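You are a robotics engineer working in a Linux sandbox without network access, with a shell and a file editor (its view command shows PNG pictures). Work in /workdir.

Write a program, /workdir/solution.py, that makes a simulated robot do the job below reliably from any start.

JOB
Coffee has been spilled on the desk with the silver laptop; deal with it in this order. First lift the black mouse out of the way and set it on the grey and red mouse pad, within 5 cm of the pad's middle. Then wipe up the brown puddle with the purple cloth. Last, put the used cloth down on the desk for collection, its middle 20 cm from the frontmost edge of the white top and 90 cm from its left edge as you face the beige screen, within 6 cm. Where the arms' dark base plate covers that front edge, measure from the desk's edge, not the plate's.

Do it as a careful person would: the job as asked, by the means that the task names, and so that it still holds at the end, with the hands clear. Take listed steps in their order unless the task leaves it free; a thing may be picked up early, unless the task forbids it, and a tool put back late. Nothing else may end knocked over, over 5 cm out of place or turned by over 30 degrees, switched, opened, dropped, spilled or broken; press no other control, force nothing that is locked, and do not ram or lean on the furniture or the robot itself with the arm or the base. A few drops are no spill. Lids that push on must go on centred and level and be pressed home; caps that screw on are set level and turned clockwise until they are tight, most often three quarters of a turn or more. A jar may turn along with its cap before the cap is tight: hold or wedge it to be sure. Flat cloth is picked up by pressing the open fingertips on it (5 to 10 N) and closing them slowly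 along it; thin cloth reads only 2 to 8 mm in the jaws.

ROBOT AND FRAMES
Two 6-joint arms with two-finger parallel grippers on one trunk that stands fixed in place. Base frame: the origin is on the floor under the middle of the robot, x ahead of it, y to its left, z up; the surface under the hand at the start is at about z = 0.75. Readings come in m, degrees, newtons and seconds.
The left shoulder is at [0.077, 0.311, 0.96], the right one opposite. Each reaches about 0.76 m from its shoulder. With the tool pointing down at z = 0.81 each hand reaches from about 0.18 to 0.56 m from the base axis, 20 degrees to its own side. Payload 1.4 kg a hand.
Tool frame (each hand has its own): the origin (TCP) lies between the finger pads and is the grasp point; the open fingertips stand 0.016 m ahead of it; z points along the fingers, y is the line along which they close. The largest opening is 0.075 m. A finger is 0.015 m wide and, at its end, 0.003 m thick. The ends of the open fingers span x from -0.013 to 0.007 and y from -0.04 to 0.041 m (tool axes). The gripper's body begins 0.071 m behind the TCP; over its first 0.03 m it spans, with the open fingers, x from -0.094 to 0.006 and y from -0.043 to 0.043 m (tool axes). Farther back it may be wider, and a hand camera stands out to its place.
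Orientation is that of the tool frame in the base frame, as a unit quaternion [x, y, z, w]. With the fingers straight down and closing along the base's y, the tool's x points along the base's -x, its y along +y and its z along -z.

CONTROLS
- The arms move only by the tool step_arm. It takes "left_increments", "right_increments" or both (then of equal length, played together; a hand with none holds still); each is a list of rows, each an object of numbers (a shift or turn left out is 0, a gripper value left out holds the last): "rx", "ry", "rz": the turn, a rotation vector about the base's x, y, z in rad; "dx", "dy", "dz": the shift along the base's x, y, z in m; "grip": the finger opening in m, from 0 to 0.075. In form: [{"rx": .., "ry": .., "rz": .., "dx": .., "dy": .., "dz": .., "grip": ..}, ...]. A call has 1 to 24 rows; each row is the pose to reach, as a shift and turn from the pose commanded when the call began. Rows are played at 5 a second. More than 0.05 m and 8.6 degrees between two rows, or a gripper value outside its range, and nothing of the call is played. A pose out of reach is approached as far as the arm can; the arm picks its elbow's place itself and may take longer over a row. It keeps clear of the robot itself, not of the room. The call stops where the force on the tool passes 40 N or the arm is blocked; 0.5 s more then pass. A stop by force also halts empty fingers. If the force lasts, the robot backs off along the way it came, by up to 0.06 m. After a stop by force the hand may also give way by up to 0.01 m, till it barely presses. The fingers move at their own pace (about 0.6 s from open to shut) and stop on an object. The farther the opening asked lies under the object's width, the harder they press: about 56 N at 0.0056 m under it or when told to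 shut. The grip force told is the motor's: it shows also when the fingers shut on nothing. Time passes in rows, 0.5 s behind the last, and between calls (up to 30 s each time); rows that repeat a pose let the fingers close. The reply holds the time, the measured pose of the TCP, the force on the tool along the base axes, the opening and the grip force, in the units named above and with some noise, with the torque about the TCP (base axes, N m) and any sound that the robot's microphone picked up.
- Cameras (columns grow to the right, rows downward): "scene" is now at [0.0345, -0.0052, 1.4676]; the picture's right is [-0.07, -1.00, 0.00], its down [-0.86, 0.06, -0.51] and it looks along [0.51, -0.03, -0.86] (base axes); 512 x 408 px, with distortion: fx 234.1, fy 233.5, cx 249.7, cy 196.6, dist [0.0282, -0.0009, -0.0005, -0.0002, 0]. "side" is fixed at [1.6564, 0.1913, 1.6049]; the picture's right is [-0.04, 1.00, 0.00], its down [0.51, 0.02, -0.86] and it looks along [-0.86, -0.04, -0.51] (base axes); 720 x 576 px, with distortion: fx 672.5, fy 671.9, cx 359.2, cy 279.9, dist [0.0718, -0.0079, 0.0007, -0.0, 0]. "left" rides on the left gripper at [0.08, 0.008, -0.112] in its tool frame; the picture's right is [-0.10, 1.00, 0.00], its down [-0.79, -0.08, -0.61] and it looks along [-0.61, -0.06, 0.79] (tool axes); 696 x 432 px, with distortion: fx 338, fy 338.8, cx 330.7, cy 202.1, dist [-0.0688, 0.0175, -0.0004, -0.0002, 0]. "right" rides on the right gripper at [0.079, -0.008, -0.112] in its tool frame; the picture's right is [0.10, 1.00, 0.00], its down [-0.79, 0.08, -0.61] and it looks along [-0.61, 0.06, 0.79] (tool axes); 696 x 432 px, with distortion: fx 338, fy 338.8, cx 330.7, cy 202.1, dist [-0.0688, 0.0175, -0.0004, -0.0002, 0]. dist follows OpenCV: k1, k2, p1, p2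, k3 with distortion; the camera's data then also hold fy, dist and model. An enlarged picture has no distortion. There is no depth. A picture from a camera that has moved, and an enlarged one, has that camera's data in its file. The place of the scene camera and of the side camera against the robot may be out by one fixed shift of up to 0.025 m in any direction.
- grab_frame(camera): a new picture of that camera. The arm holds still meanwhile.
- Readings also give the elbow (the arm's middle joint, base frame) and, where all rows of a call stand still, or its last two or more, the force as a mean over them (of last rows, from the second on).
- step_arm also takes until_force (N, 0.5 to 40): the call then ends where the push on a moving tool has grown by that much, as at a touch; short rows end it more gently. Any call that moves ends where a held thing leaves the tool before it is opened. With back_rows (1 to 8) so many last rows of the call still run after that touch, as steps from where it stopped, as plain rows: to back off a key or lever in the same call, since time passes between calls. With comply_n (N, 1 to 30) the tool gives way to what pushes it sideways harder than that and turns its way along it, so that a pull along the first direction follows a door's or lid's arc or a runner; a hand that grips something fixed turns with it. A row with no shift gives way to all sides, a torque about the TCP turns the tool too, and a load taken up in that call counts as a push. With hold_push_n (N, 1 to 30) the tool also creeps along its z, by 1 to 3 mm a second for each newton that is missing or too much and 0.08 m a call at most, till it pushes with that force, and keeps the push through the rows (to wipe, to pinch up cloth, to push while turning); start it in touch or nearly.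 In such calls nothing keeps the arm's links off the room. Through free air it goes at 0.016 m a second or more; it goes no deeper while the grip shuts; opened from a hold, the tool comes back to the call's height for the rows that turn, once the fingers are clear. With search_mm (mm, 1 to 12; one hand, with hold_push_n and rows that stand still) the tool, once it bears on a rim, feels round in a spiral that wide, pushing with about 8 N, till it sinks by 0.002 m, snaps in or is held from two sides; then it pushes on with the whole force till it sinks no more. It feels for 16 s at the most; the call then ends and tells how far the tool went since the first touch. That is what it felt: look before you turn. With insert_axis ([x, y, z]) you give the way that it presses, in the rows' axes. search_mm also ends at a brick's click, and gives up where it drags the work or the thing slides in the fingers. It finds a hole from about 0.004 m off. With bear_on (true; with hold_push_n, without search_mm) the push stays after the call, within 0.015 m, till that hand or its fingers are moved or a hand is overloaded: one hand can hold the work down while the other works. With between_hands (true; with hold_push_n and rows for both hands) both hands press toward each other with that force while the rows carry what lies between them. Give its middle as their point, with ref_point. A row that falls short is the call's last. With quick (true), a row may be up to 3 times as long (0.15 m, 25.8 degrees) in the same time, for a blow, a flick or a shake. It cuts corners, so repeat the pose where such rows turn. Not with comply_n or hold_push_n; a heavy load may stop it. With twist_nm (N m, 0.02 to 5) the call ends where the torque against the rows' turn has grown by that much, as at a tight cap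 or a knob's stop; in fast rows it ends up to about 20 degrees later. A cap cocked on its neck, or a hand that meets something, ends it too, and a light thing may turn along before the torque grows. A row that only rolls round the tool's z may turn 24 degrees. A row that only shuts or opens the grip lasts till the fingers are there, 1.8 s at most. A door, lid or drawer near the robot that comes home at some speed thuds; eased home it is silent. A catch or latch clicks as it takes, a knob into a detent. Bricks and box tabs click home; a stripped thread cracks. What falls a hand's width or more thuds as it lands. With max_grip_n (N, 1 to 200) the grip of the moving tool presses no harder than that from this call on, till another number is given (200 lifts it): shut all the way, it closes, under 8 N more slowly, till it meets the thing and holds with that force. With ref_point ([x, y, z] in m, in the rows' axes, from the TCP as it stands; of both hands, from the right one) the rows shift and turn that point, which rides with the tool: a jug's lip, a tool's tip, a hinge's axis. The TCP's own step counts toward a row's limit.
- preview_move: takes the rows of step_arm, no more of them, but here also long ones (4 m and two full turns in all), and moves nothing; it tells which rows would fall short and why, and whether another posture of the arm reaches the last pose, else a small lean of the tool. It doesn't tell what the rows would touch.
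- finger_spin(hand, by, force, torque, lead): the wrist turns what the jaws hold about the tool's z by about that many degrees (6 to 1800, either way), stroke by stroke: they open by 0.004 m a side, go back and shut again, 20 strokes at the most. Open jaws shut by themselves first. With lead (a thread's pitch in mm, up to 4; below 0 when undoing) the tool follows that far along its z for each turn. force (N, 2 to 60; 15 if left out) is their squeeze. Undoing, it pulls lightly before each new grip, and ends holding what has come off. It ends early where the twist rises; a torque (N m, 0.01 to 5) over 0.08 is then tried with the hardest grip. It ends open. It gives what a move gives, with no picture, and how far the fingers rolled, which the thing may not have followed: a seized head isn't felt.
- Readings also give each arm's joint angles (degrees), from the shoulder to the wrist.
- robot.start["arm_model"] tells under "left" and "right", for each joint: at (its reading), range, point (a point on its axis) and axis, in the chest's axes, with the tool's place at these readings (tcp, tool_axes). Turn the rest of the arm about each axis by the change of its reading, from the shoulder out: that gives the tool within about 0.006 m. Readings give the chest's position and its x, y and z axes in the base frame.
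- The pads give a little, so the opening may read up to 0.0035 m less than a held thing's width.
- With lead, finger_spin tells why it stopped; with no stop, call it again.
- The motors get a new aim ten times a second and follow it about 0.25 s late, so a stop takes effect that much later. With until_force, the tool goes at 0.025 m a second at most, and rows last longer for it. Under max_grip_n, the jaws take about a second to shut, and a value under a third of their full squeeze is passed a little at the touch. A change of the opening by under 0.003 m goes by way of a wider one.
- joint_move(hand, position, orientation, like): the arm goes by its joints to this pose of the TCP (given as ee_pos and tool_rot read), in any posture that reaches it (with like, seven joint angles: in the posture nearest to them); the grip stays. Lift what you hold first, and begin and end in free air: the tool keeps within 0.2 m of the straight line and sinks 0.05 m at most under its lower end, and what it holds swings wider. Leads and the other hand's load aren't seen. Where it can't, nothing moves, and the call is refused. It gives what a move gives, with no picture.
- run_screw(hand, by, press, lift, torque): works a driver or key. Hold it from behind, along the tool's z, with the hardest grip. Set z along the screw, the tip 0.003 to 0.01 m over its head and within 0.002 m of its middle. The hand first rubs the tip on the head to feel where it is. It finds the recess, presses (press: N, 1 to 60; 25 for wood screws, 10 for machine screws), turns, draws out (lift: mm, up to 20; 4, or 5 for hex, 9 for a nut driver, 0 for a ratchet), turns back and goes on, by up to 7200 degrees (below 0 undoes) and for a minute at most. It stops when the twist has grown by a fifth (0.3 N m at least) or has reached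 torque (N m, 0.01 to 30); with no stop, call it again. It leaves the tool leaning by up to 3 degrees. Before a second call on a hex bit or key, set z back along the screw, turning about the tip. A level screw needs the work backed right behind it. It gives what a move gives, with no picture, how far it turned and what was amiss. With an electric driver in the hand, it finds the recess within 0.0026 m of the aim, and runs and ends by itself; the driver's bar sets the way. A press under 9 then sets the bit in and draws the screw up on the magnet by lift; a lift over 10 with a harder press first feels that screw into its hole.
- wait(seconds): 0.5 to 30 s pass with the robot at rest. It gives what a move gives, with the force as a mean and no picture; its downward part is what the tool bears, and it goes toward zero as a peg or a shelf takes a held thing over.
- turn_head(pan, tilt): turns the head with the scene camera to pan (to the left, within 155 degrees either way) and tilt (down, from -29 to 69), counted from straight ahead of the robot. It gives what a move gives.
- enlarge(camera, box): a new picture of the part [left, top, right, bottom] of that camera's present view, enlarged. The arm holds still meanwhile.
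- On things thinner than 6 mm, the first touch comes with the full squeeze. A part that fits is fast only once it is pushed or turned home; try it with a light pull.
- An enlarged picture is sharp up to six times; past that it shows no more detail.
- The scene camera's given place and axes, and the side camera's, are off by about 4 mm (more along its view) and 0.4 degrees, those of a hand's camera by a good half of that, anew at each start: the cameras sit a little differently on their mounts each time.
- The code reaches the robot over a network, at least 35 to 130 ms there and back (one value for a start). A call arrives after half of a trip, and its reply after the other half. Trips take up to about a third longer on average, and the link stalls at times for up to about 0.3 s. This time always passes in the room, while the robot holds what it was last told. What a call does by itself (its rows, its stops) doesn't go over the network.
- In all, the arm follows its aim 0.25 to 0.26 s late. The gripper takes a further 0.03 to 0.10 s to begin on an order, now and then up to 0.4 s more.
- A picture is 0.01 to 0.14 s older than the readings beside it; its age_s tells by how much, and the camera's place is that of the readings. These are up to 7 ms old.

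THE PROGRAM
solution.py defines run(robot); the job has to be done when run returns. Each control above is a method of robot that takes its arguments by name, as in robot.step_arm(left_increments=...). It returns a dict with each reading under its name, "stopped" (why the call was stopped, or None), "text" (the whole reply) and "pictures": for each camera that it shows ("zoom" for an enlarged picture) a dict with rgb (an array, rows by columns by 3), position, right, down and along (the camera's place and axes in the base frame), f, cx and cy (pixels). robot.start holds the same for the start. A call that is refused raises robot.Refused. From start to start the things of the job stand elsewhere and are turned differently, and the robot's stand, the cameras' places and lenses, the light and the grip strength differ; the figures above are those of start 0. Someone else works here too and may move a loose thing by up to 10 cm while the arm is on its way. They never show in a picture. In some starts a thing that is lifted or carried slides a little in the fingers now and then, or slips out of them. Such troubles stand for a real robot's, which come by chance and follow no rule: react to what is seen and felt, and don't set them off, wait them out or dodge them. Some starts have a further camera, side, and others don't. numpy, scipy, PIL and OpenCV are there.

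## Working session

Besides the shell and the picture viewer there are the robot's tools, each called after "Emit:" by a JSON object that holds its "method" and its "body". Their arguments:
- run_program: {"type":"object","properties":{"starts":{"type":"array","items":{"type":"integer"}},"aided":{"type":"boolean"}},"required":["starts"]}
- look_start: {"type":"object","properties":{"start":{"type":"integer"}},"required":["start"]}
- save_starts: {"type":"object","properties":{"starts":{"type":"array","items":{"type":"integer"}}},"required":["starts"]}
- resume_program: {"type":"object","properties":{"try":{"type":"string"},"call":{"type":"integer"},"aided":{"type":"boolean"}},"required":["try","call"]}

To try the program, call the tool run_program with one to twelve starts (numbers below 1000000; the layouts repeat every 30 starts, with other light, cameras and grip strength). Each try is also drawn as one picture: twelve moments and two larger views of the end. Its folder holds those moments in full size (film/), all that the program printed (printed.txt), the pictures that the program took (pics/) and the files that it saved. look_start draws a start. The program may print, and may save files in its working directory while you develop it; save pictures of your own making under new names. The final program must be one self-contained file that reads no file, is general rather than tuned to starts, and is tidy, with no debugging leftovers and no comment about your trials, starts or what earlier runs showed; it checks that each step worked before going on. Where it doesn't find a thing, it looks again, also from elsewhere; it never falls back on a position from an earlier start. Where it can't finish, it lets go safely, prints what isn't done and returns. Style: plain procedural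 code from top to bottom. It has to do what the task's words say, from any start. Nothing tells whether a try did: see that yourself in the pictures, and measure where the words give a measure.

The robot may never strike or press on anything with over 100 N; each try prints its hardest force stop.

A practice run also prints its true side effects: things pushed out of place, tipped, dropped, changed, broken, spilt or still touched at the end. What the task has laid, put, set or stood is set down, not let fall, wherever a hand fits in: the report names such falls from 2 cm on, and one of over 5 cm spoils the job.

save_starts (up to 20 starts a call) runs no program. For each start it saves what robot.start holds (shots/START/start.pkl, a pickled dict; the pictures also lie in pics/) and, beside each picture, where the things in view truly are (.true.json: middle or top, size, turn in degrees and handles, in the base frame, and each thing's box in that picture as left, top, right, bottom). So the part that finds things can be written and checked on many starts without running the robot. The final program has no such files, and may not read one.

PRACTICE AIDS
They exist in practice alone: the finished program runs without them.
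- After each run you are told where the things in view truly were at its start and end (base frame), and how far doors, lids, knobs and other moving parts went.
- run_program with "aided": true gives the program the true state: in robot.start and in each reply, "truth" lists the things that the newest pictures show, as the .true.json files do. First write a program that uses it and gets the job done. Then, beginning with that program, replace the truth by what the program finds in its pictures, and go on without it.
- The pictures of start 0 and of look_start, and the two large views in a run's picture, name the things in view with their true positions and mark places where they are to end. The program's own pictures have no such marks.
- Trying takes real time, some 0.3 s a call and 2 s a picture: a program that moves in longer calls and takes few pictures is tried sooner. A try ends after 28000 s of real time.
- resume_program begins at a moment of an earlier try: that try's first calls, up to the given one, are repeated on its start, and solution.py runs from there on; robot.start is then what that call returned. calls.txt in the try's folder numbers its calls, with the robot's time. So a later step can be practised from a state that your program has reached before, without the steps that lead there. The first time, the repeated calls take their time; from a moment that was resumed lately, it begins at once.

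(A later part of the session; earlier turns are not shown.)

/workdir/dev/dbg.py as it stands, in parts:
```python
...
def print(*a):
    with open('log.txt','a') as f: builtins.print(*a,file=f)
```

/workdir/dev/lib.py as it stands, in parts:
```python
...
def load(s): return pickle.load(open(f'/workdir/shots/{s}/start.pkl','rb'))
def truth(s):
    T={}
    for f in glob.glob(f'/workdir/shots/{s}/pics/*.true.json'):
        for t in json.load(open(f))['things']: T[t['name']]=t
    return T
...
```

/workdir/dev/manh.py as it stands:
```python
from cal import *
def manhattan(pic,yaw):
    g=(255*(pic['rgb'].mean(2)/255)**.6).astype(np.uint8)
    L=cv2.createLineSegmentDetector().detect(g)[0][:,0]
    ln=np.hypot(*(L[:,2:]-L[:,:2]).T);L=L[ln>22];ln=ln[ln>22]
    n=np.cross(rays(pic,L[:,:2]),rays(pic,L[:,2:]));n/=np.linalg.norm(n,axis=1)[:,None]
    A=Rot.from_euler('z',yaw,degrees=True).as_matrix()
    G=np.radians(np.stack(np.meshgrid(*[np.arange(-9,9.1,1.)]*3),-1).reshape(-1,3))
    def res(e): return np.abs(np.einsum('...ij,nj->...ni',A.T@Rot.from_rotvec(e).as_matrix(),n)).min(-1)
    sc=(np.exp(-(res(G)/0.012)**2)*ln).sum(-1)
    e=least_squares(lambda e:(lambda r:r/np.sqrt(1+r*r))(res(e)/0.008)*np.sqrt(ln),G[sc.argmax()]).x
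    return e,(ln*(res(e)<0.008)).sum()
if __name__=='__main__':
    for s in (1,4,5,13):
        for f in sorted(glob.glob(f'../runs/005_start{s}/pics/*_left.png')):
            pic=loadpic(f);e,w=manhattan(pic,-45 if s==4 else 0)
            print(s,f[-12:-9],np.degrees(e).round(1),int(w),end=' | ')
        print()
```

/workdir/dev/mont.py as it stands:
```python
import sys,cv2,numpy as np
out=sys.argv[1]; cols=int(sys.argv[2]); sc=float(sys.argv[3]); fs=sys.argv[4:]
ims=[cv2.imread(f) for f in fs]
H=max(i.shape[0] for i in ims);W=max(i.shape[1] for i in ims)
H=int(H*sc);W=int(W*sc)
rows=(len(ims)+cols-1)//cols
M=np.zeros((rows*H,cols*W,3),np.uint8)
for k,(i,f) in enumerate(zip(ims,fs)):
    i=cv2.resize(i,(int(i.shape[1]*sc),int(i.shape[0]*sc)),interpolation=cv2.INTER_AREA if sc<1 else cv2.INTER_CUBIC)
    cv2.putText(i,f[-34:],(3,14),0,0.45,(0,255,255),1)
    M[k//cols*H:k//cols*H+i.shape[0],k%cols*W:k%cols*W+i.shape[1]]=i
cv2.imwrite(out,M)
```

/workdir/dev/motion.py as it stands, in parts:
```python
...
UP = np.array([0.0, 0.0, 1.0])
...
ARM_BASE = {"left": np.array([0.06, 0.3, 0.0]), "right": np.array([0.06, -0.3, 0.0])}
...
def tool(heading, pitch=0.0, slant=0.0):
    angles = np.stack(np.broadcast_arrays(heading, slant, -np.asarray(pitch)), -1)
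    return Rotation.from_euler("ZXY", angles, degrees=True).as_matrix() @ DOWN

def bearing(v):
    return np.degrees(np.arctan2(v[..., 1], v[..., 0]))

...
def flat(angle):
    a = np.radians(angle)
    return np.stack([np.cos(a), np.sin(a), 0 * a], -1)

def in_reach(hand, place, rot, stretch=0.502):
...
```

```bash
cd /workdir && cat dev/lib.py dev/t2.py dev/sum.py dev/reach.py; python3 dev/sum.py; ls shots/0 shots/0/pics runs/005_start1 runs/005_start1/pics; nproc
```

```text
import numpy as np, cv2, pickle, json, glob
from scipy.spatial.transform import Rotation as Rot
def load(s): return pickle.load(open(f'/workdir/shots/{s}/start.pkl','rb'))
def truth(s):
    T={}
    for f in glob.glob(f'/workdir/shots/{s}/pics/*.true.json'):
        for t in json.load(open(f))['things']: T[t['name']]=t
    return T
def loadpic(f):
    p=json.load(open(f.replace('.png','.json')))
    for k in ('position','right','down','along'): p[k]=np.array(p[k])
    p['rgb']=cv2.imread(f)[:,:,::-1].copy()
    return p
def project(pic,P):
    d=np.asarray(P,float)-pic['position']
    z=d@pic['along']; zz=np.maximum(z,1e-3)
    x=d@pic['right']/zz; y=d@pic['down']/zz
    r2=x*x+y*y
    if pic.get('dist') is not None:
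        k1,k2,p1,p2,k3=pic['dist']
        g=1+r2*(k1+r2*(k2+r2*k3))
        x,y=x*g+2*p1*x*y+p2*(r2+2*x*x), y*g+p1*(r2+2*y*y)+2*p2*x*y
    uv=np.stack([pic['f']*x+pic['cx'],pic.get('fy',pic['f'])*y+pic['cy']],-1)
    uv[(z<0.01)|(r2>6)]=-1e4
    return uv
def ortho(pic,x0,x1,y0,y1,res,z=0.75):
    xs=np.arange(x1,x0,-res); ys=np.arange(y1,y0,-res)
    X,Y=np.meshgrid(xs,ys,indexing='ij')
    uv=project(pic,np.stack([X,Y,np.full_like(X,z)],-1)).astype(np.float32)
    return cv2.remap(pic['rgb'],uv[...,0],uv[...,1],cv2.INTER_LINEAR),X,Y
exec(open('a_head.py').read()+open('b_see.py').read())
from lib import load,truth,loadpic
import glob,time
from manh import manhattan
np.set_printoptions(precision=1,suppress=True,linewidth=200)
ims=[]
def draw(pic,pts):
    uv=project(pic,pts);m=uv.mean(0);h=np.ptp(uv,axis=0).max()*0.65;k=130/h
    im=cv2.warpAffine((255*(pic['rgb'][:,:,::-1]/255.)**.6).astype(np.uint8),np.array([[k,0,130-k*m[0]],[0,k,130-k*m[1]]]),(260,260),flags=cv2.INTER_CUBIC)
    cv2.polylines(im,[cv2.convexHull(((uv-m)*k+130).round().astype(np.int32))],True,(0,255,0),1);ims.append(im)
for s in (1,4,5,13):
    P=f'../runs/005_start{s}/pics/';T=truth(s)
    sc=[loadpic(f) for f in sorted(glob.glob(P+'*scene.png'))];zs=[loadpic(f) for f in sorted(glob.glob(P+'*zoom.png'))];hs=[loadpic(f) for f in sorted(glob.glob(P+'*left.png'))]
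    t=time.time();e=find_head_error(sc[1]);w=corrected(zs[0],e)
    pad,cl,pu,ro=find_pad(w),find_cloth(w),find_puddle(w),find_mouse_roughly(w)
    m=find_mouse(corrected(zs[1],e),ro[0]);draw(corrected(zs[1],e),mouse_points(m['middle'],m['axis']))
    er=lambda a,n:(a['middle']-T[n]['centre'])[:2]*1000
    print(s,e*1000,'pad',er(pad,'mouse pad'),'cloth',er(cl,'purple cloth'),round(cl['axis']),'pud',pu.mean(0)[:2]*1000,len(pu),'rough',len(ro),er(ro[0],'mouse'),'fine',er(m,'mouse'),round(wrap(m['axis']-T['mouse']['yaw']-90),1),round(m['share'],2),round(time.time()-t,1))
    z=corrected(zs[-1],e);ro=find_mouse_roughly(z);m2=ro and find_mouse(z,ro[0]);print('   end',m2 and (m2['middle']*1000,m2['axis']-90,m2['share']))
    for pic in hs[1:4]:
        A=np.stack([pic['right'],pic['down'],pic['along']],1)@np.array([[-.1,.995,0],[-.787,-.079,-.612],[-.609,-.061,.791]])
        tcp=pic['position']-A@[.08,.008,-.112];t=time.time()
        v,sh=find_hand_error(pic,tcp,m)
        draw(pic,tcp+(mouse_points(m['middle'],m['axis'])-tcp-v[:3])@Rotation.from_rotvec(v[3:]).as_matrix())
        print('   hand',v[:3]*1000,np.degrees(v[3:]),round(sh,2),round(time.time()-t,1),'manh',np.degrees(manhattan(pic,-45*(s==4))[0]))
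cv2.imwrite('/tmp/m.png',np.vstack([np.hstack(ims[i:i+8]) for i in (0,8)]))
import json,glob,pickle,sys,numpy as np
for s in sorted(int(x.split('/')[-1]) for x in glob.glob('shots/*')):
    T={}
    for f in glob.glob(f'shots/{s}/pics/*.true.json'):
        for t in json.load(open(f))['things']: T[t['name']]=t
    d=pickle.load(open(f'shots/{s}/start.pkl','rb'))
    print(s,list(d['pictures']),d['head pan, tilt'],d['left_ee_pos'],d['right_ee_pos'],d['chest position'])
    for n in T:
        t=T[n]
        if 'button' in n or 'wheel' in n: continue
        print('    ',n,t.get('centre',t.get('top')),t.get('yaw',''),t.get('size',''),t.get('corners',''),t.get('top_z',''))
from lib import *
BASE={'left':np.array([0.06,0.3]),'right':np.array([0.06,-0.3])}
def ik(h,p,R):
    W=p-R@np.array([0.044,0,0.1663])
    d=W[...,:2]-BASE[h]; r=np.linalg.norm(d,axis=-1); u=np.concatenate([d/r[...,None],0*r[...,None]],-1)
    n=np.cross([0,0,1.],u); z=R[...,2]
    pitch=np.arctan2((z*u).sum(-1),-z[...,2]); side=np.arcsin((z*n).sum(-1))
    a=r-0.02-0.074*np.sin(pitch); b=W[...,2]+0.074*np.cos(pitch)-0.96
    L=np.hypot(a,b); l1,l2=0.264,0.2522
    sh=np.arctan2(a,b)-np.arccos(np.clip((L*L+l1*l1-l2*l2)/(2*L*l1),-1,1))
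    bend=np.arccos(np.clip((L*L-l1*l1-l2*l2)/(2*l1*l2),-1,1))+np.arctan2(.06,.245)
    q4=np.pi-sh-bend-pitch
    x0=-(np.cos(pitch)[...,None]*u+np.sin(pitch)[...,None]*np.array([0,0,1.]))
    roll=np.arctan2((R[...,1]*x0).sum(-1),(R[...,0]*x0).sum(-1))
    return L,np.degrees(np.stack([np.arctan2(d[...,1],d[...,0]),sh,bend,q4,side,roll],-1))
DOWN=np.diag([-1.,1,-1])
def tool(head,pitch,slant):
    e=np.stack(np.broadcast_arrays(head,slant,-np.asarray(pitch)),-1)
    return Rot.from_euler('ZXY',e,degrees=True).as_matrix()@DOWN
if __name__=='__main__':
    d=load(0)
    for h in BASE: print(ik(h,np.array(d[h+'_ee_pos']),Rot.from_quat(d[h+'_tool_rot']).as_matrix()),d[h+'_joint angles'])
    for s in range(20):
        T=truth(s);m=T['mouse'];out=[]
        for h in BASE:
            F,P,S,O=[g.ravel() for g in np.meshgrid([0,180],np.arange(-30,51,5),np.arange(-40,41,2.5),[-.01,0,.01])]
            H=m['yaw']+90+F;R=tool(H,P,S)
            p=np.array(m['centre'])+np.stack([np.cos(np.radians(H)),np.sin(np.radians(H)),0*H],-1)*O[:,None]
            L,q=ik(h,p,R)
            ok=(L<0.503)&(abs(q[:,5])<110)&(abs(q[:,3])<85)
            c=abs(S)+abs(P)*0.15+abs(O)*200+1e3*~ok
            i=c.argmin()
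            if ok[i]: out.append((h,float((H[i]+180)%360-180),int(P[i]),float(S[i]),float(O[i]),q[i].round().tolist()))
        print(s,round(np.linalg.norm(m['centre'][:2]-BASE['left']),3),round(np.linalg.norm(T['mouse pad']['centre'][:2]-BASE['left']),3),out)
    for t in range(0,65,5):
        r=np.arange(0.2,0.8,0.002)
        for z in (0.768,0.85,0.95):
            L,q=ik('left',np.stack([0.06+r,0.3+0*r,z+0*r],-1),tool(0*r,t,0))
            print(t,z,r[L<0.505].max().round(3),end=' | ')
        print((tool(0,t,0)@[0.08,0,-0.112])[2].round(3))
0 ['scene', 'right', 'left', 'side'] [-3.7, 59.4] [0.2643, 0.46, 0.9733] [0.3541, -0.1747, 0.9432] [-0.0001, -0.0, 0.96]
     mouse [0.6, 0.266, 0.768] 156.0 [0.063, 0.117, 0.036]  
     mouse pad [0.643, -0.054, 0.751]   [[0.749, -0.18, 0.752], [0.749, 0.072, 0.752], [0.538, 0.073, 0.752], [0.538, -0.18, 0.752]] 0.752
     purple cloth [0.672, -0.333, 0.757]   [[0.778, -0.261, 0.752], [0.574, -0.248, 0.755], [0.562, -0.404, 0.761], [0.772, -0.418, 0.752]] 0.778
     desk front strip [0.296, 0.295, 0.75] -90.0 [1.1, 0.25]  
     USB stick [0.5, 0.694, 0.754] 0.0 [0.018, 0.008, 0.049]  
1 ['scene', 'right', 'left', 'side'] [-8.2, 56.7] [0.276, 0.4421, 0.9982] [0.3492, -0.1855, 0.9429] [-0.0, -0.0002, 0.96]
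     mouse [0.554, 0.248, 0.768] -169.0 [0.063, 0.117, 0.036]  
     mouse pad [0.643, -0.104, 0.751]   [[0.749, -0.23, 0.752], [0.749, 0.022, 0.752], [0.538, 0.023, 0.752], [0.538, -0.23, 0.752]] 0.752
     purple cloth [0.672, -0.383, 0.757]   [[0.778, -0.311, 0.752], [0.574, -0.298, 0.755], [0.562, -0.454, 0.761], [0.772, -0.468, 0.752]] 0.778
     desk front strip [0.296, 0.245, 0.75] -90.0 [1.1, 0.25]  
     USB stick [0.5, 0.644, 0.754] 0.0 [0.018, 0.008, 0.049]  
2 ['scene', 'right', 'left', 'side'] [-12.8, 60.8] [0.3335, 0.5142, 0.9432] [0.2979, -0.149, 1.006] [0.0, -0.0, 0.96]
     mouse [0.656, 0.222, 0.768] 28.0 [0.063, 0.117, 0.036]  
     mouse pad [0.593, -0.054, 0.751]   [[0.699, -0.18, 0.752], [0.699, 0.072, 0.752], [0.488, 0.073, 0.752], [0.488, -0.18, 0.752]] 0.752
     purple cloth [0.622, -0.333, 0.757]   [[0.728, -0.261, 0.752], [0.524, -0.248, 0.755], [0.512, -0.404, 0.761], [0.722, -0.418, 0.752]] 0.778
     desk front strip [0.246, 0.295, 0.75] -90.0 [1.1, 0.25]  
     USB stick [0.45, 0.694, 0.754] 0.0 [0.018, 0.008, 0.049]  
     surface cleaner bottle trigger [0.641, 0.721, 0.93]    
     surface cleaner bottle [0.63, 0.75, 0.862] 110.0 [0.099, 0.052, 0.225]  
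3 ['scene', 'right', 'left', 'side'] [-8.3, 68.8] [0.3138, 0.1099, 0.9745] [0.3419, -0.1956, 0.9641] [0.0, -0.0003, 0.96]
     mouse [0.651, 0.13, 0.768] -100.0 [0.063, 0.117, 0.036]  
     mouse pad [0.593, -0.054, 0.751]   [[0.699, -0.18, 0.752], [0.699, 0.072, 0.752], [0.488, 0.073, 0.752], [0.488, -0.18, 0.752]] 0.752
     purple cloth [0.622, -0.333, 0.757]   [[0.728, -0.261, 0.752], [0.524, -0.248, 0.755], [0.512, -0.404, 0.761], [0.722, -0.418, 0.752]] 0.778
     desk front strip [0.246, 0.295, 0.75] -90.0 [1.1, 0.25]  
4 ['scene', 'right', 'left', 'side'] [-24.1, 68.8] [0.3083, 0.1299, 0.9944] [0.2945, -0.158, 0.9841] [-0.0, -0.0001, 0.9601]
     mouse [0.693, 0.055, 0.768] 30.0 [0.063, 0.117, 0.036]  
     mouse pad [0.594, -0.104, 0.751]   [[0.579, -0.267, 0.752], [0.757, -0.089, 0.752], [0.609, 0.06, 0.752], [0.43, -0.119, 0.752]] 0.752
     purple cloth [0.416, -0.322, 0.757]   [[0.542, -0.346, 0.752], [0.407, -0.193, 0.755], [0.289, -0.294, 0.761], [0.427, -0.453, 0.752]] 0.778
     desk front strip [0.595, 0.388, 0.75] -135.0 [1.1, 0.25]  
5 ['scene', 'right', 'left', 'side'] [0.8, 57.1] [0.2821, 0.435, 0.9901] [0.3234, -0.2265, 0.9428] [-0.0001, 0.0, 0.96]
     mouse [0.69, 0.159, 0.768] -42.0 [0.063, 0.117, 0.036]  
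     mouse pad [0.593, -0.104, 0.751]   [[0.699, -0.23, 0.752], [0.699, 0.022, 0.752], [0.488, 0.023, 0.752], [0.488, -0.23, 0.752]] 0.752
     purple cloth [0.622, -0.383, 0.757]   [[0.728, -0.311, 0.752], [0.524, -0.298, 0.755], [0.512, -0.454, 0.761], [0.722, -0.468, 0.752]] 0.778
     desk front strip [0.246, 0.245, 0.75] -90.0 [1.1, 0.25]  
     USB stick [0.45, 0.644, 0.754] 0.0 [0.018, 0.008, 0.049]  
     surface cleaner bottle trigger [0.641, 0.671, 0.93]    
6 ['scene', 'right', 'left', 'side'] [-7.4, 59.8] [0.2447, 0.4899, 0.9878] [0.3662, -0.1479, 0.9433] [0.0001, -0.0001, 0.96]
     mouse [0.62, 0.422, 0.768] -11.0 [0.063, 0.117, 0.036]  
     mouse pad [0.643, -0.004, 0.751]   [[0.749, -0.13, 0.752], [0.749, 0.122, 0.752], [0.538, 0.123, 0.752], [0.538, -0.13, 0.752]] 0.752
     purple cloth [0.672, -0.283, 0.757]   [[0.778, -0.211, 0.752], [0.574, -0.198, 0.755], [0.562, -0.354, 0.761], [0.772, -0.368, 0.752]] 0.778
     desk front strip [0.296, 0.345, 0.75] -90.0 [1.1, 0.25]  
     USB stick [0.5, 0.744, 0.754] 0.0 [0.018, 0.008, 0.049]  
7 ['scene', 'right', 'left', 'side'] [-1.9, 64.2] [0.3242, 0.5313, 0.9445] [0.3104, -0.1226, 0.9718] [0.0001, 0.0001, 0.9599]
     mouse [0.677, 0.354, 0.768] 140.0 [0.063, 0.117, 0.036]  
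     mouse pad [0.643, -0.054, 0.751]   [[0.749, -0.18, 0.752], [0.749, 0.072, 0.752], [0.538, 0.073, 0.752], [0.538, -0.18, 0.752]] 0.752
     purple cloth [0.672, -0.333, 0.757]   [[0.778, -0.261, 0.752], [0.574, -0.248, 0.755], [0.562, -0.404, 0.761], [0.772, -0.418, 0.752]] 0.778
     desk front strip [0.296, 0.295, 0.75] -90.0 [1.1, 0.25]  
     USB stick [0.5, 0.694, 0.754] 0.0 [0.018, 0.008, 0.049]  
     surface cleaner bottle trigger [0.691, 0.721, 0.93]    
     surface cleaner bottle [0.68, 0.75, 0.862] 110.0 [0.099, 0.052, 0.225]  
8 ['scene', 'right', 'left', 'side'] [-6.3, 65.3] [0.3046, 0.5493, 0.9446] [0.2544, -0.0958, 1.0182] [-0.0001, -0.0, 0.9601]
     mouse [0.707, 0.368, 0.768] 113.0 [0.063, 0.117, 0.036]  
     mouse pad [0.593, -0.004, 0.751]   [[0.699, -0.13, 0.752], [0.699, 0.122, 0.752], [0.488, 0.123, 0.752], [0.488, -0.13, 0.752]] 0.752
     purple cloth [0.622, -0.283, 0.757]   [[0.728, -0.211, 0.752], [0.524, -0.198, 0.755], [0.512, -0.354, 0.761], [0.722, -0.368, 0.752]] 0.778
     desk front strip [0.246, 0.345, 0.75] -90.0 [1.1, 0.25]  
     USB stick [0.45, 0.744, 0.754] 0.0 [0.018, 0.008, 0.049]  
     surface cleaner bottle trigger [0.641, 0.771, 0.93]    
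     surface cleaner bottle [0.63, 0.8, 0.862] 110.0 [0.099, 0.052, 0.225]  
9 ['scene', 'right', 'left', 'side'] [-3.7, 68.5] [0.2564, 0.4703, 0.9735] [0.3685, -0.141, 0.943] [0.0001, -0.0, 0.9599]
     mouse [0.694, 0.22, 0.768] -106.0 [0.063, 0.117, 0.036]  
     mouse pad [0.593, -0.004, 0.751]   [[0.699, -0.13, 0.752], [0.699, 0.122, 0.752], [0.488, 0.123, 0.752], [0.488, -0.13, 0.752]] 0.752
     purple cloth [0.622, -0.283, 0.757]   [[0.728, -0.211, 0.752], [0.524, -0.198, 0.755], [0.512, -0.354, 0.761], [0.722, -0.368, 0.752]] 0.778
     desk front strip [0.246, 0.345, 0.75] -90.0 [1.1, 0.25]  
     USB stick [0.45, 0.744, 0.754] 0.0 [0.018, 0.008, 0.049]  
10 ['scene', 'right', 'left', 'side'] [-7.2, 58.1] [0.3258, 0.5237, 0.9432] [0.3161, -0.1032, 0.9434] [-0.0, 0.0001, 0.9601]
     mouse [0.534, 0.309, 0.768] 175.0 [0.063, 0.117, 0.036]  
     mouse pad [0.593, -0.053, 0.751]   [[0.699, -0.18, 0.752], [0.699, 0.073, 0.752], [0.488, 0.073, 0.752], [0.488, -0.18, 0.752]] 0.752
     purple cloth [0.622, -0.333, 0.757]   [[0.728, -0.261, 0.752], [0.524, -0.248, 0.755], [0.512, -0.404, 0.761], [0.722, -0.418, 0.752]] 0.778
     desk front strip [0.246, 0.295, 0.75] -90.0 [1.1, 0.25]  
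     USB stick [0.45, 0.695, 0.754] 0.0 [0.018, 0.008, 0.049]  
     surface cleaner bottle trigger [0.64, 0.721, 0.93]    
     surface cleaner bottle [0.63, 0.75, 0.862] 110.0 [0.099, 0.052, 0.225]  
11 ['scene', 'right', 'left', 'side'] [8.8, 66.7] [0.3061, 0.5488, 0.9462] [0.3169, -0.0993, 0.9427] [0.0, 0.0001, 0.9601]
     mouse [0.543, 0.339, 0.768] -142.0 [0.063, 0.117, 0.036]  
     mouse pad [0.593, -0.003, 0.751]   [[0.699, -0.13, 0.752], [0.699, 0.123, 0.752], [0.488, 0.123, 0.752], [0.488, -0.13, 0.752]] 0.752
     purple cloth [0.622, -0.283, 0.757]   [[0.728, -0.211, 0.752], [0.524, -0.198, 0.755], [0.512, -0.354, 0.761], [0.722, -0.368, 0.752]] 0.778
     desk front strip [0.246, 0.345, 0.75] -90.0 [1.1, 0.25]  
     USB stick [0.45, 0.745, 0.754] 0.0 [0.018, 0.008, 0.049]  
     surface cleaner bottle trigger [0.64, 0.771, 0.93]    
     surface cleaner bottle [0.63, 0.8, 0.862] 110.0 [0.099, 0.052, 0.225]  
12 ['scene', 'right', 'left', 'side'] [-18.1, 55.9] [0.356, 0.4949, 0.9431] [0.3288, -0.2178, 0.9691] [0.0001, 0.0002, 0.9602]
     mouse [0.64, 0.196, 0.768] 41.0 [0.063, 0.117, 0.036]  
     mouse pad [0.593, -0.104, 0.751]   [[0.699, -0.23, 0.752], [0.699, 0.022, 0.752], [0.488, 0.023, 0.752], [0.488, -0.23, 0.752]] 0.752
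     purple cloth [0.622, -0.383, 0.757]   [[0.728, -0.311, 0.752], [0.524, -0.298, 0.755], [0.512, -0.454, 0.761], [0.722, -0.468, 0.752]] 0.778
     desk front strip [0.246, 0.245, 0.75] -90.0 [1.1, 0.25]  
     USB stick [0.45, 0.644, 0.754] 0.0 [0.018, 0.008, 0.049]  
     surface cleaner bottle trigger [0.641, 0.671, 0.93]    
     surface cleaner bottle [0.63, 0.7, 0.862] 110.0 [0.099, 0.052, 0.225]  
13 ['scene', 'right', 'left', 'side'] [4.8, 66.2] [0.3106, 0.5436, 0.945] [0.3634, -0.154, 0.9435] [0.0, 0.0, 0.9602]
     mouse [0.468, 0.28, 0.768] -89.0 [0.063, 0.117, 0.036]  
     mouse pad [0.593, -0.004, 0.751]   [[0.699, -0.13, 0.752], [0.699, 0.122, 0.752], [0.488, 0.123, 0.752], [0.488, -0.13, 0.752]] 0.752
     purple cloth [0.622, -0.283, 0.757]   [[0.728, -0.211, 0.752], [0.524, -0.198, 0.755], [0.512, -0.354, 0.761], [0.722, -0.368, 0.752]] 0.778
     desk front strip [0.246, 0.345, 0.75] -90.0 [1.1, 0.25]  
     USB stick [0.45, 0.744, 0.754] 0.0 [0.018, 0.008, 0.049]  
     surface cleaner bottle trigger [0.641, 0.771, 0.93]    
     surface cleaner bottle [0.63, 0.8, 0.862] 110.0 [0.099, 0.052, 0.225]  
14 ['scene', 'right', 'left', 'side'] [-7.5, 67.6] [0.2657, 0.4627, 0.9994] [0.365, -0.1479, 0.943] [0.0, 0.0, 0.9601]
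     mouse [0.493, 0.281, 0.768] 143.0 [0.063, 0.117, 0.036]  
     mouse pad [0.593, -0.054, 0.751]   [[0.699, -0.18, 0.752], [0.699, 0.072, 0.752], [0.488, 0.073, 0.752], [0.488, -0.18, 0.752]] 0.752
     purple cloth [0.622, -0.333, 0.757]   [[0.728, -0.261, 0.752], [0.524, -0.248, 0.755], [0.512, -0.404, 0.761], [0.722, -0.418, 0.752]] 0.778
     desk front strip [0.246, 0.295, 0.75] -90.0 [1.1, 0.25]  
     USB stick [0.45, 0.694, 0.754] 0.0 [0.018, 0.008, 0.049]  
15 ['scene', 'right', 'left', 'side'] [1.1, 60.8] [0.3061, 0.5483, 0.9435] [0.2647, -0.0701, 0.9743] [0.0001, 0.0001, 0.96]
     mouse [0.609, 0.351, 0.768] -172.0 [0.063, 0.117, 0.036]  
     mouse pad [0.643, -0.004, 0.751]   [[0.749, -0.13, 0.752], [0.749, 0.122, 0.752], [0.538, 0.123, 0.752], [0.538, -0.13, 0.752]] 0.752
     purple cloth [0.672, -0.283, 0.757]   [[0.778, -0.211, 0.752], [0.574, -0.198, 0.755], [0.562, -0.354, 0.761], [0.772, -0.368, 0.752]] 0.778
     desk front strip [0.296, 0.345, 0.75] -90.0 [1.1, 0.25]  
     USB stick [0.5, 0.744, 0.754] 0.0 [0.018, 0.008, 0.049]  
     surface cleaner bottle trigger [0.691, 0.771, 0.93]    
16 ['scene', 'right', 'left', 'side'] [3.5, 62.2] [0.3271, 0.5287, 0.9446] [0.2998, -0.1455, 0.9884] [-0.0, -0.0001, 0.9601]
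     mouse [0.662, 0.322, 0.768] -136.0 [0.063, 0.117, 0.036]  
     mouse pad [0.643, -0.054, 0.751]   [[0.749, -0.18, 0.752], [0.749, 0.072, 0.752], [0.538, 0.073, 0.752], [0.538, -0.18, 0.752]] 0.752
     purple cloth [0.672, -0.333, 0.757]   [[0.778, -0.261, 0.752], [0.574, -0.248, 0.755], [0.562, -0.404, 0.761], [0.772, -0.418, 0.752]] 0.778
     desk front strip [0.296, 0.295, 0.75] -90.0 [1.1, 0.25]  
     USB stick [0.5, 0.694, 0.754] 0.0 [0.018, 0.008, 0.049]  
     surface cleaner bottle trigger [0.691, 0.721, 0.93]    
     surface cleaner bottle [0.68, 0.75, 0.862] 110.0 [0.099, 0.052, 0.225]  
17 ['scene', 'right', 'left', 'side'] [-15.2, 62.8] [0.3346, 0.5189, 0.9439] [0.2915, -0.161, 1.0003] [-0.0, -0.0001, 0.9599]
     mouse [0.598, 0.233, 0.768] -15.0 [0.063, 0.117, 0.036]  
     mouse pad [0.593, -0.054, 0.751]   [[0.699, -0.18, 0.752], [0.699, 0.072, 0.752], [0.488, 0.073, 0.752], [0.488, -0.18, 0.752]] 0.752
     purple cloth [0.622, -0.333, 0.757]   [[0.728, -0.261, 0.752], [0.524, -0.248, 0.755], [0.512, -0.404, 0.761], [0.722, -0.418, 0.752]] 0.778
     desk front strip [0.246, 0.295, 0.75] -90.0 [1.1, 0.25]  
     USB stick [0.45, 0.694, 0.754] 0.0 [0.018, 0.008, 0.049]  
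     surface cleaner bottle trigger [0.641, 0.721, 0.93]    
     surface cleaner bottle [0.63, 0.75, 0.862] 110.0 [0.099, 0.052, 0.225]  
18 ['scene', 'right', 'left', 'side'] [3.9, 59.8] [0.3337, 0.5244, 0.9422] [0.2944, -0.1577, 0.999] [0.0002, 0.0001, 0.96]
     mouse [0.642, 0.283, 0.768] 147.0 [0.063, 0.117, 0.036]  
     mouse pad [0.593, -0.054, 0.751]   [[0.699, -0.18, 0.752], [0.699, 0.072, 0.752], [0.488, 0.073, 0.752], [0.488, -0.18, 0.752]] 0.752
     purple cloth [0.622, -0.333, 0.757]   [[0.728, -0.261, 0.752], [0.524, -0.248, 0.755], [0.512, -0.404, 0.761], [0.722, -0.418, 0.752]] 0.778
     desk front strip [0.246, 0.295, 0.75] -90.0 [1.1, 0.25]  
     USB stick [0.45, 0.694, 0.754] 0.0 [0.018, 0.008, 0.049]  
     surface cleaner bottle trigger [0.641, 0.721, 0.93]    
     surface cleaner bottle [0.63, 0.75, 0.862] 110.0 [0.099, 0.052, 0.225]  
19 ['scene', 'right', 'left', 'side'] [-12.7, 55.2] [0.3298, 0.5291, 0.9415] [0.3501, -0.1832, 0.9428] [-0.0001, 0.0001, 0.9599]
     mouse [0.638, 0.324, 0.768] 158.0 [0.063, 0.117, 0.036]  
     mouse pad [0.643, -0.054, 0.751]   [[0.749, -0.18, 0.752], [0.749, 0.072, 0.752], [0.538, 0.073, 0.752], [0.538, -0.18, 0.752]] 0.752
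     purple cloth [0.672, -0.333, 0.757]   [[0.778, -0.261, 0.752], [0.574, -0.248, 0.755], [0.562, -0.404, 0.761], [0.772, -0.418, 0.752]] 0.778
     desk front strip [0.296, 0.295, 0.75] -90.0 [1.1, 0.25]  
     USB stick [0.5, 0.694, 0.754] 0.0 [0.018, 0.008, 0.049]  
     surface cleaner bottle trigger [0.691, 0.721, 0.93]    
     surface cleaner bottle [0.68, 0.75, 0.862] 110.0 [0.099, 0.052, 0.225]  
runs/005_start1:
calls.txt
film
film.png
pics
printed.txt
solution.py

runs/005_start1/pics:
000_left.json
000_left.png
000_right.json
000_right.png
000_scene.json
000_scene.png
000_side.json
000_side.png
004_scene.json
004_scene.png
005_zoom.json
005_zoom.png
006_zoom.json
006_zoom.png
010_left.json
010_left.png
014_left.json
014_left.png
018_left.json
018_left.png
019_zoom.json
019_zoom.png
021_left.json
021_left.png
024_left.json
024_left.png
028_left.json
028_left.png
030_left.json
030_left.png
031_zoom.json
031_zoom.png
036_zoom.json
036_zoom.png
039_scene.json
039_scene.png

shots/0:
pics
start.pkl

shots/0/pics:
000_left.json
000_left.png
000_left.true.json
000_right.json
000_right.png
000_right.true.json
000_scene.json
000_scene.png
000_scene.true.json
000_side.json
000_side.png
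000_side.true.json
2
```

View /workdir/start0/pics/000_scene.png

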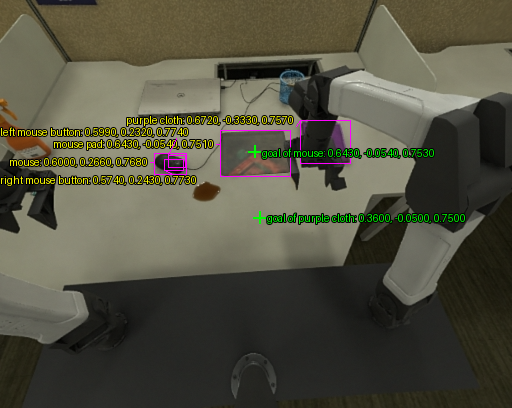

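View /workdir/start0/pics/000_side.png

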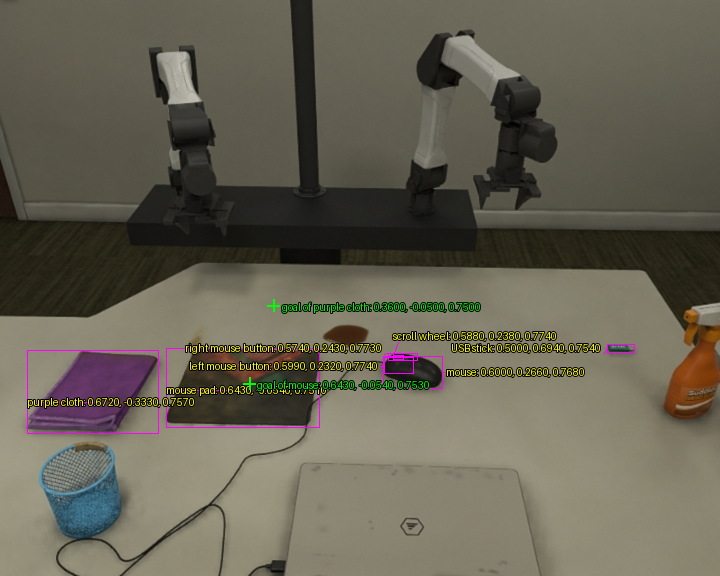

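```bash
cd /workdir && python3 dev/mont.py /tmp/m.png 3 1 runs/005_start1/pics/004_scene.png runs/005_start1/pics/039_scene.png $(ls runs/005_start13/pics/*scene.png | tail -1) $(ls runs/005_start4/pics/*scene.png | tail -2) $(ls runs/005_start5/pics/*scene.png | tail -1); python3 -c "
import pickle
d=pickle.load(open('shots/0/start.pkl','rb'))
print(d['arm_model']['left'])
print([k for k in d])
print({k:v for k,v in d['pictures']['scene'].items() if k!='rgb'})
"; cat runs/005_start1/calls.txt | cut -c1-150 | tail -12; cat runs/005_start1/pics/005_zoom.json
```

```text
{'at': [-32.43, 5.08, 0.0, 100.88, 74.04, 90.66, -32.29], 'range': [[-148.0, 173.0], [-88.0, 118.0], [0.0, 0.0], [2.0, 175.0], [-88.0, 88.0], [2.0, 178.0], [-118.0, 118.0]], 'point': [[0.06, 0.3, -0.0409], [0.0769, 0.3107, 0.0], [0.0769, 0.3107, 0.0], [0.0966, 0.3233, 0.263], [0.3094, 0.4584, 0.2533], [0.3427, 0.4796, 0.1793], [0.3091, 0.4588, 0.144]], 'axis': [[0.0, 0.0, -1.0], [-0.5363, 0.844, 0.0], [0.0, 0.0, 0.0], [-0.5363, 0.844, 0.0], [-0.5363, 0.844, 0.0], [0.844, 0.5363, -0.0001], [0.0063, -0.0098, 0.9999]], 'slides': [False, False, False, False, False, False, False], 'tcp': [0.2643, 0.46, 0.0132], 'tool_axes': [[-1.0, -0.0025, 0.0063], [-0.0024, 1.0, 0.0098], [-0.0063, 0.0098, -0.9999]]}
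['stopped', 'text', 'time_s', 'left_ee_pos', 'left_tool_rot', 'left_force', 'left_moment', 'left_finger_gap', 'left_finger_force', 'left_joint angles', 'left_elbow', 'right_ee_pos', 'right_tool_rot', 'right_force', 'right_moment', 'right_finger_gap', 'right_finger_force', 'right_joint angles', 'right_elbow', 'chest position', 'chest axes', 'head pan, tilt', 'pictures', 'arm_model']
{'position': array([ 0.0345, -0.0052,  1.4676]), 'right': array([-0.0651, -0.9979,  0.    ]), 'down': array([-0.8592,  0.0561, -0.5085]), 'along': array([ 0.5074, -0.0331, -0.8611]), 'f': 234.1, 'cx': 249.7, 'cy': 196.6, 'fy': 233.5, 'dist': array([ 0.0282, -0.0009, -0.0005, -0.0002,  0.    ]), 'model': 'radial', 'age_s': 0.045}
23 26.6 s step_arm
24 27.5 s step_arm
25 27.5 s grab_frame
26 29.1 s step_arm
27 29.1 s grab_frame
28 29.1 s enlarge
29 30.3 s step_arm
30 32.3 s step_arm
31 36.0 s step_arm
32 36.1 s enlarge
33 37.8 s turn_head
34 37.8 s grab_frame
{"position": [0.024, -0.0, 1.4588], "right": [-0.0002, -1.0, 0.0], "down": [-0.9142, 0.0002, -0.4053], "along": [0.4053, -0.0001, -0.9142], "f": 359.7, "cx": 268.6, "cy": 284.3, "age_s": 0.066}
```

View /tmp/m.png

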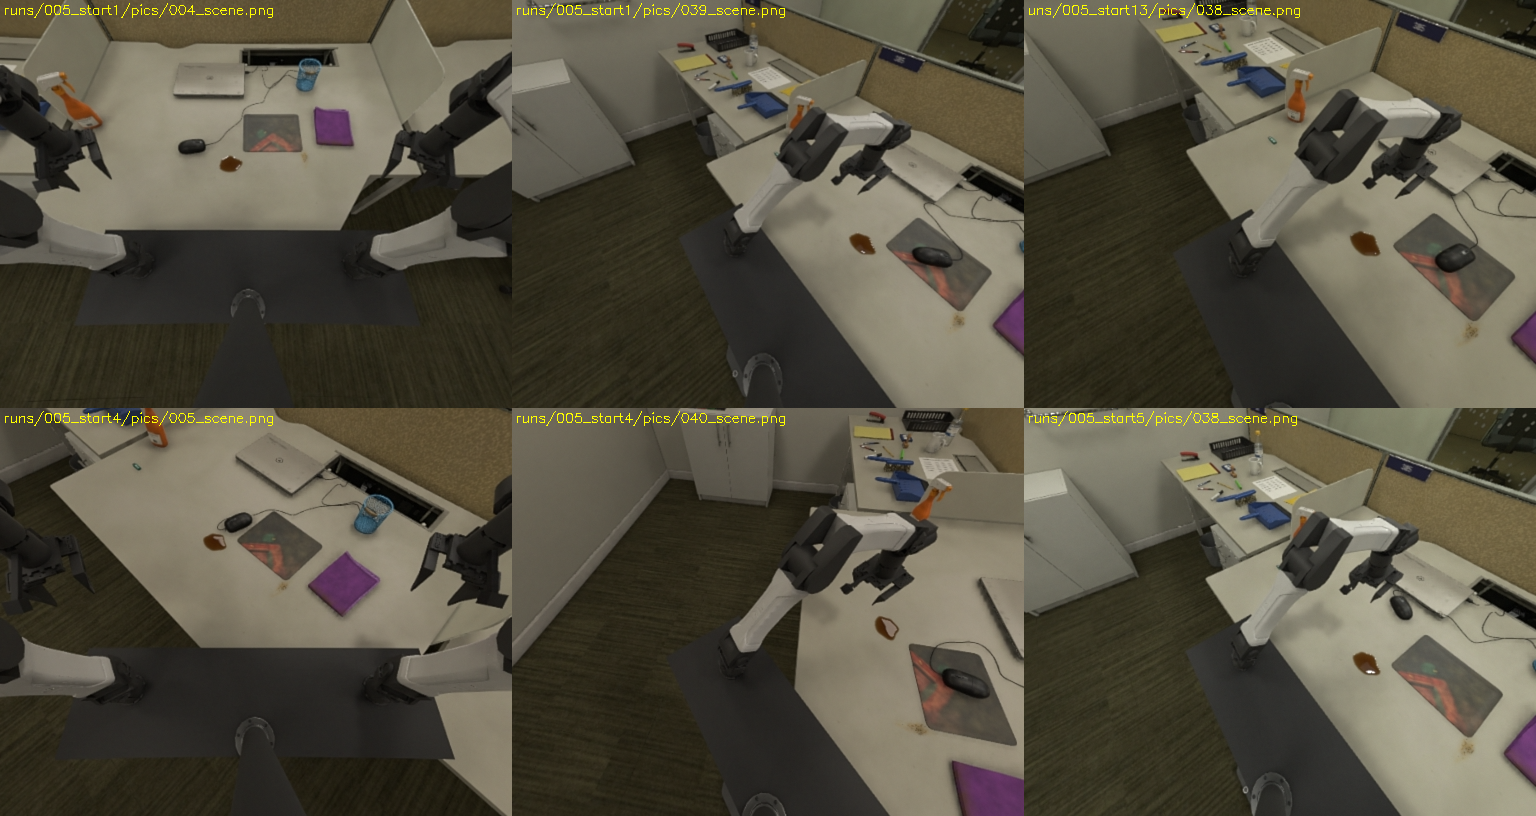

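```bash
cd /workdir/dev && cat > t3.py <<'E'
exec(open('motion.py').read())
from lib import truth
def feas(M,axis,smax,amin,hand='left',pmax=46):
    flip,pitch,slant,along=[g.ravel() for g in np.meshgrid([0,180],np.arange(-20,pmax+.1,2.),np.linspace(-smax,smax,5),np.linspace(amin,0.012,6))]
    rot=tool(axis+flip,pitch,slant);off=along[:,None]*flat(axis+flip)+(0.018+0.036*abs(np.sin(np.radians(slant))))[:,None]*UP
    return in_reach(hand,M+off,rot).any()
for smax,amin in ((0,-.012),(0,-.028),(8,-.012),(8,-.028),(12,-.028)):
    print(smax,amin,[(round(float(r),2),max([p for p in range(0,91,3) if feas(np.array([.06+r,.3,.75]),p,smax,amin)],default=-1)) for r in np.arange(.48,.71,.02)])
for s in range(20):
    m=truth(s)['mouse'];M=np.r_[m['centre'][:2],.75];d=M-ARM_BASE['left'];ax=m['yaw']+90
    print(s,round(np.hypot(*d[:2]),3),round((ax-bearing(d)+90)%180-90),'nose far' if abs((ax-bearing(d)+180)%360-180)<90 else 'nose near',[int(feas(M,ax,a,b)) for a,b in ((0,-.012),(0,-.028),(8,-.012),(8,-.028),(12,-.028))])
E
python3 t3.py
```

```text
0 -0.012 [(0.48, 90), (0.5, 90), (0.52, 87), (0.54, 75), (0.56, 69), (0.58, 63), (0.6, 54), (0.62, 48), (0.64, 39), (0.66, 24), (0.68, -1), (0.7, -1)]
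0 -0.028 [(0.48, 90), (0.5, 90), (0.52, 87), (0.54, 75), (0.56, 69), (0.58, 63), (0.6, 57), (0.62, 51), (0.64, 42), (0.66, 33), (0.68, 21), (0.7, -1)]
8 -0.012 [(0.48, 90), (0.5, 90), (0.52, 90), (0.54, 90), (0.56, 81), (0.58, 72), (0.6, 66), (0.62, 57), (0.64, 48), (0.66, 36), (0.68, -1), (0.7, -1)]
8 -0.028 [(0.48, 90), (0.5, 90), (0.52, 90), (0.54, 90), (0.56, 81), (0.58, 72), (0.6, 66), (0.62, 60), (0.64, 51), (0.66, 42), (0.68, 30), (0.7, -1)]
12 -0.028 [(0.48, 90), (0.5, 90), (0.52, 90), (0.54, 90), (0.56, 90), (0.58, 78), (0.6, 72), (0.62, 63), (0.64, 57), (0.66, 48), (0.68, 36), (0.7, -1)]
0 0.541 70 nose near [1, 1, 1, 1, 1]
1 0.497 -73 nose far [1, 1, 1, 1, 1]
2 0.601 -55 nose near [1, 1, 1, 1, 1]
3 0.615 6 nose far [1, 1, 1, 1, 1]
4 0.679 -39 nose near [0, 0, 0, 0, 1]
5 0.646 61 nose far [0, 0, 0, 0, 0]
6 0.573 67 nose far [0, 0, 1, 1, 1]
7 0.619 45 nose near [1, 1, 1, 1, 1]
8 0.651 17 nose near [1, 1, 1, 1, 1]
9 0.639 -9 nose far [1, 1, 1, 1, 1]
10 0.474 84 nose near [1, 1, 1, 1, 1]
11 0.485 -57 nose far [1, 1, 1, 1, 1]
12 0.589 -39 nose near [1, 1, 1, 1, 1]
13 0.408 4 nose far [1, 1, 1, 1, 1]
14 0.433 56 nose near [1, 1, 1, 1, 1]
15 0.551 -87 nose far [0, 0, 1, 1, 1]
16 0.602 -48 nose far [1, 1, 1, 1, 1]
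17 0.542 82 nose far [0, 0, 1, 1, 1]
18 0.582 59 nose near [1, 1, 1, 1, 1]
19 0.578 66 nose near [0, 0, 1, 1, 1]
```

```bash
cd /workdir && cat dev/e1.py; cut -c1-330 runs/003_start0/printed.txt | head -40
```

```text
def run(robot):
    note(robot.start)
    h='right'
    c=np.array(true('purple cloth')['centre'])+[-0.03,0.0,0]
    R=tool(bearing(c-ARM_BASE[h]),30)
    for dz in (0.07,0.07,0.07,0.04):
        t=c+[0,0,dz];move(robot,h,t,R);show('over',h,t)
    for i in range(3):
        play(robot,h,[row([0,0,-0.004]),row([0,0,-0.008])]);show('down',h)
    play(robot,h,[row([0,0,0])]*10,hold_push_n=7);show('press',h)
    zoom_at(robot,'side',c,0.17)
    play(robot,h,[row([0,0,0],grip=g) for g in np.linspace(0.07,0,12)],hold_push_n=7);show('close',h)
    zoom_at(robot,'side',c,0.17)
    t=pose(h)[0]+[-0.03,0,0.08];move(robot,h,t,R,step=0.015);show('lift',h,t)
    zoom_at(robot,'side',t,0.2);print(true('purple cloth'))
    t=pose(h)[0]+[-0.06,0,0.10];move(robot,h,t,R,step=0.015);show('lift',h,t)
    zoom_at(robot,'side',t-[0,0,.05],0.25);print(true('purple cloth'))
    pud=np.array([0.477,0.122,0.75]);R=tool(bearing(pud-ARM_BASE[h]),38)
    t=np.array([0.42,-0.1,0.94]);move(robot,h,t,tool(25,30),step=0.02);show('carry',h,t)
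    t=pud+[0,0,0.17];move(robot,h,t,R,step=0.02);show('carry',h,t)
    zoom_at(robot,'side',t-[0,0,.05],0.25);print(true('purple cloth'))
    t=pud+[0,0,0.04];move(robot,h,t,R,step=0.015);show('lower',h,t)
    play(robot,h,[row([0,0,0])]*10,hold_push_n=6);show('press',h)
    zoom_at(robot,'side',t,0.2);print(true('purple cloth'))
    play(robot,h,[row([-0.01*i,-0.003*i,0]) for i in range(1,21)]);show('wipe',h)
    zoom_at(robot,'side',t,0.25);print(true('purple cloth'))
    robot.grab_frame(camera='right')
    robot.grab_frame(camera='scene')
{'left': (array([0.22, 0.5 , 1.05]), Rotation.from_matrix(array([[-0.64278761, -0.76604444,  0.        ],
                            [-0.76604444,  0.64278761,  0.        ],
                            [-0.        ,  0.        , -1.        ]]))), 'right': (array([ 0.17, -0.53,  1.05]), Rotation.from_matrix(array([[-0.42261826,  0.90630779,  0.        ],
                            [ 0.90630779,  0.42261826,  0.        ],
                            [ 0.        ,  0.        , -1.        ]])))} time_s: 2.6
left_ee_pos: [0.2288, 0.4895, 1.0319]
left_tool_rot: [-0.336, 0.942, 0.003, 0.001]
left_force: [-1.6, -3.6, -3.0]
left_moment: [0.04, -0.04, -0.02]
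left_finger_gap: 0.0748
left_finger_force: 0.1
left_joint angles: [-46.8, 6.4, 0.0, 86.0, 87.4, 90.2, -7.7]
left_elbow: [0.0954, 0.3361, 1.2192]
left hand out of reach, approached as far as the arm can: row 10 (row 10: joint 4 at its end (1 is at the shoulder); short by 0.005 m and 2.0 degrees)
right_ee_pos: [0.1977, -0.469, 1.0311]
right_tool_rot: [0.456, 0.89, -0.002, -0.001]
right_force: [-1.6, 3.4, -3.4]
right_moment: [-0.07, -0.03, -0.07]
right_finger_gap: 0.0749
right_finger_force: 0.0
right_joint angles: [-51.2, -1.3, 0.0, 94.2, 87.1, 90.2, 3.0]
right_elbow: [0.0673, -0.3094, 1.2232]
left joints allow a turn about the tool's z of: [110.0, -130.0]
right joints allow a turn about the tool's z of: [80.0, -90.0]
chest position: [-0.0001, -0.0, 0.96]
chest axes: [[1.0, 0.0, 0.0], [0.0, 1.0, 0.0], [0.0, 0.0, 1.0]]
head pan, tilt: [-3.7, 59.4] ['stopped', 'text', 'time_s', 'left_ee_pos', 'left_tool_rot', 'left_force', 'left_moment', 'left_finger_gap', 'left_finger_force', 'left_joint angles', 'left_elbow', 'left hand out of reach, approached as far as the arm can', 'right_ee_pos', 'right_tool_rot', 'right_force', 'right_moment', 'right_fin
time_s: 3.7
left_ee_pos: [0.2289, 0.4895, 1.0319]
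left_tool_rot: [-0.336, 0.942, 0.002, 0.001]
left_force: [-1.6, -2.5, -2.2]
left_moment: [0.04, -0.02, -0.06]
left_finger_gap: 0.0748
left_finger_force: 0.0
left_joint angles: [-46.8, 6.4, 0.0, 86.0, 87.4, 90.2, -7.7]
left_elbow: [0.0954, 0.3361, 1.2192]
right_ee_pos: [0.1978, -0.4691, 1.0312]
right_tool_rot: [0.456, 0.89, -0.002, 0.0]
right_force: [-1.5, 1.4, -2.0]
right_moment: [-0.07, 0.06, -0.05]
```

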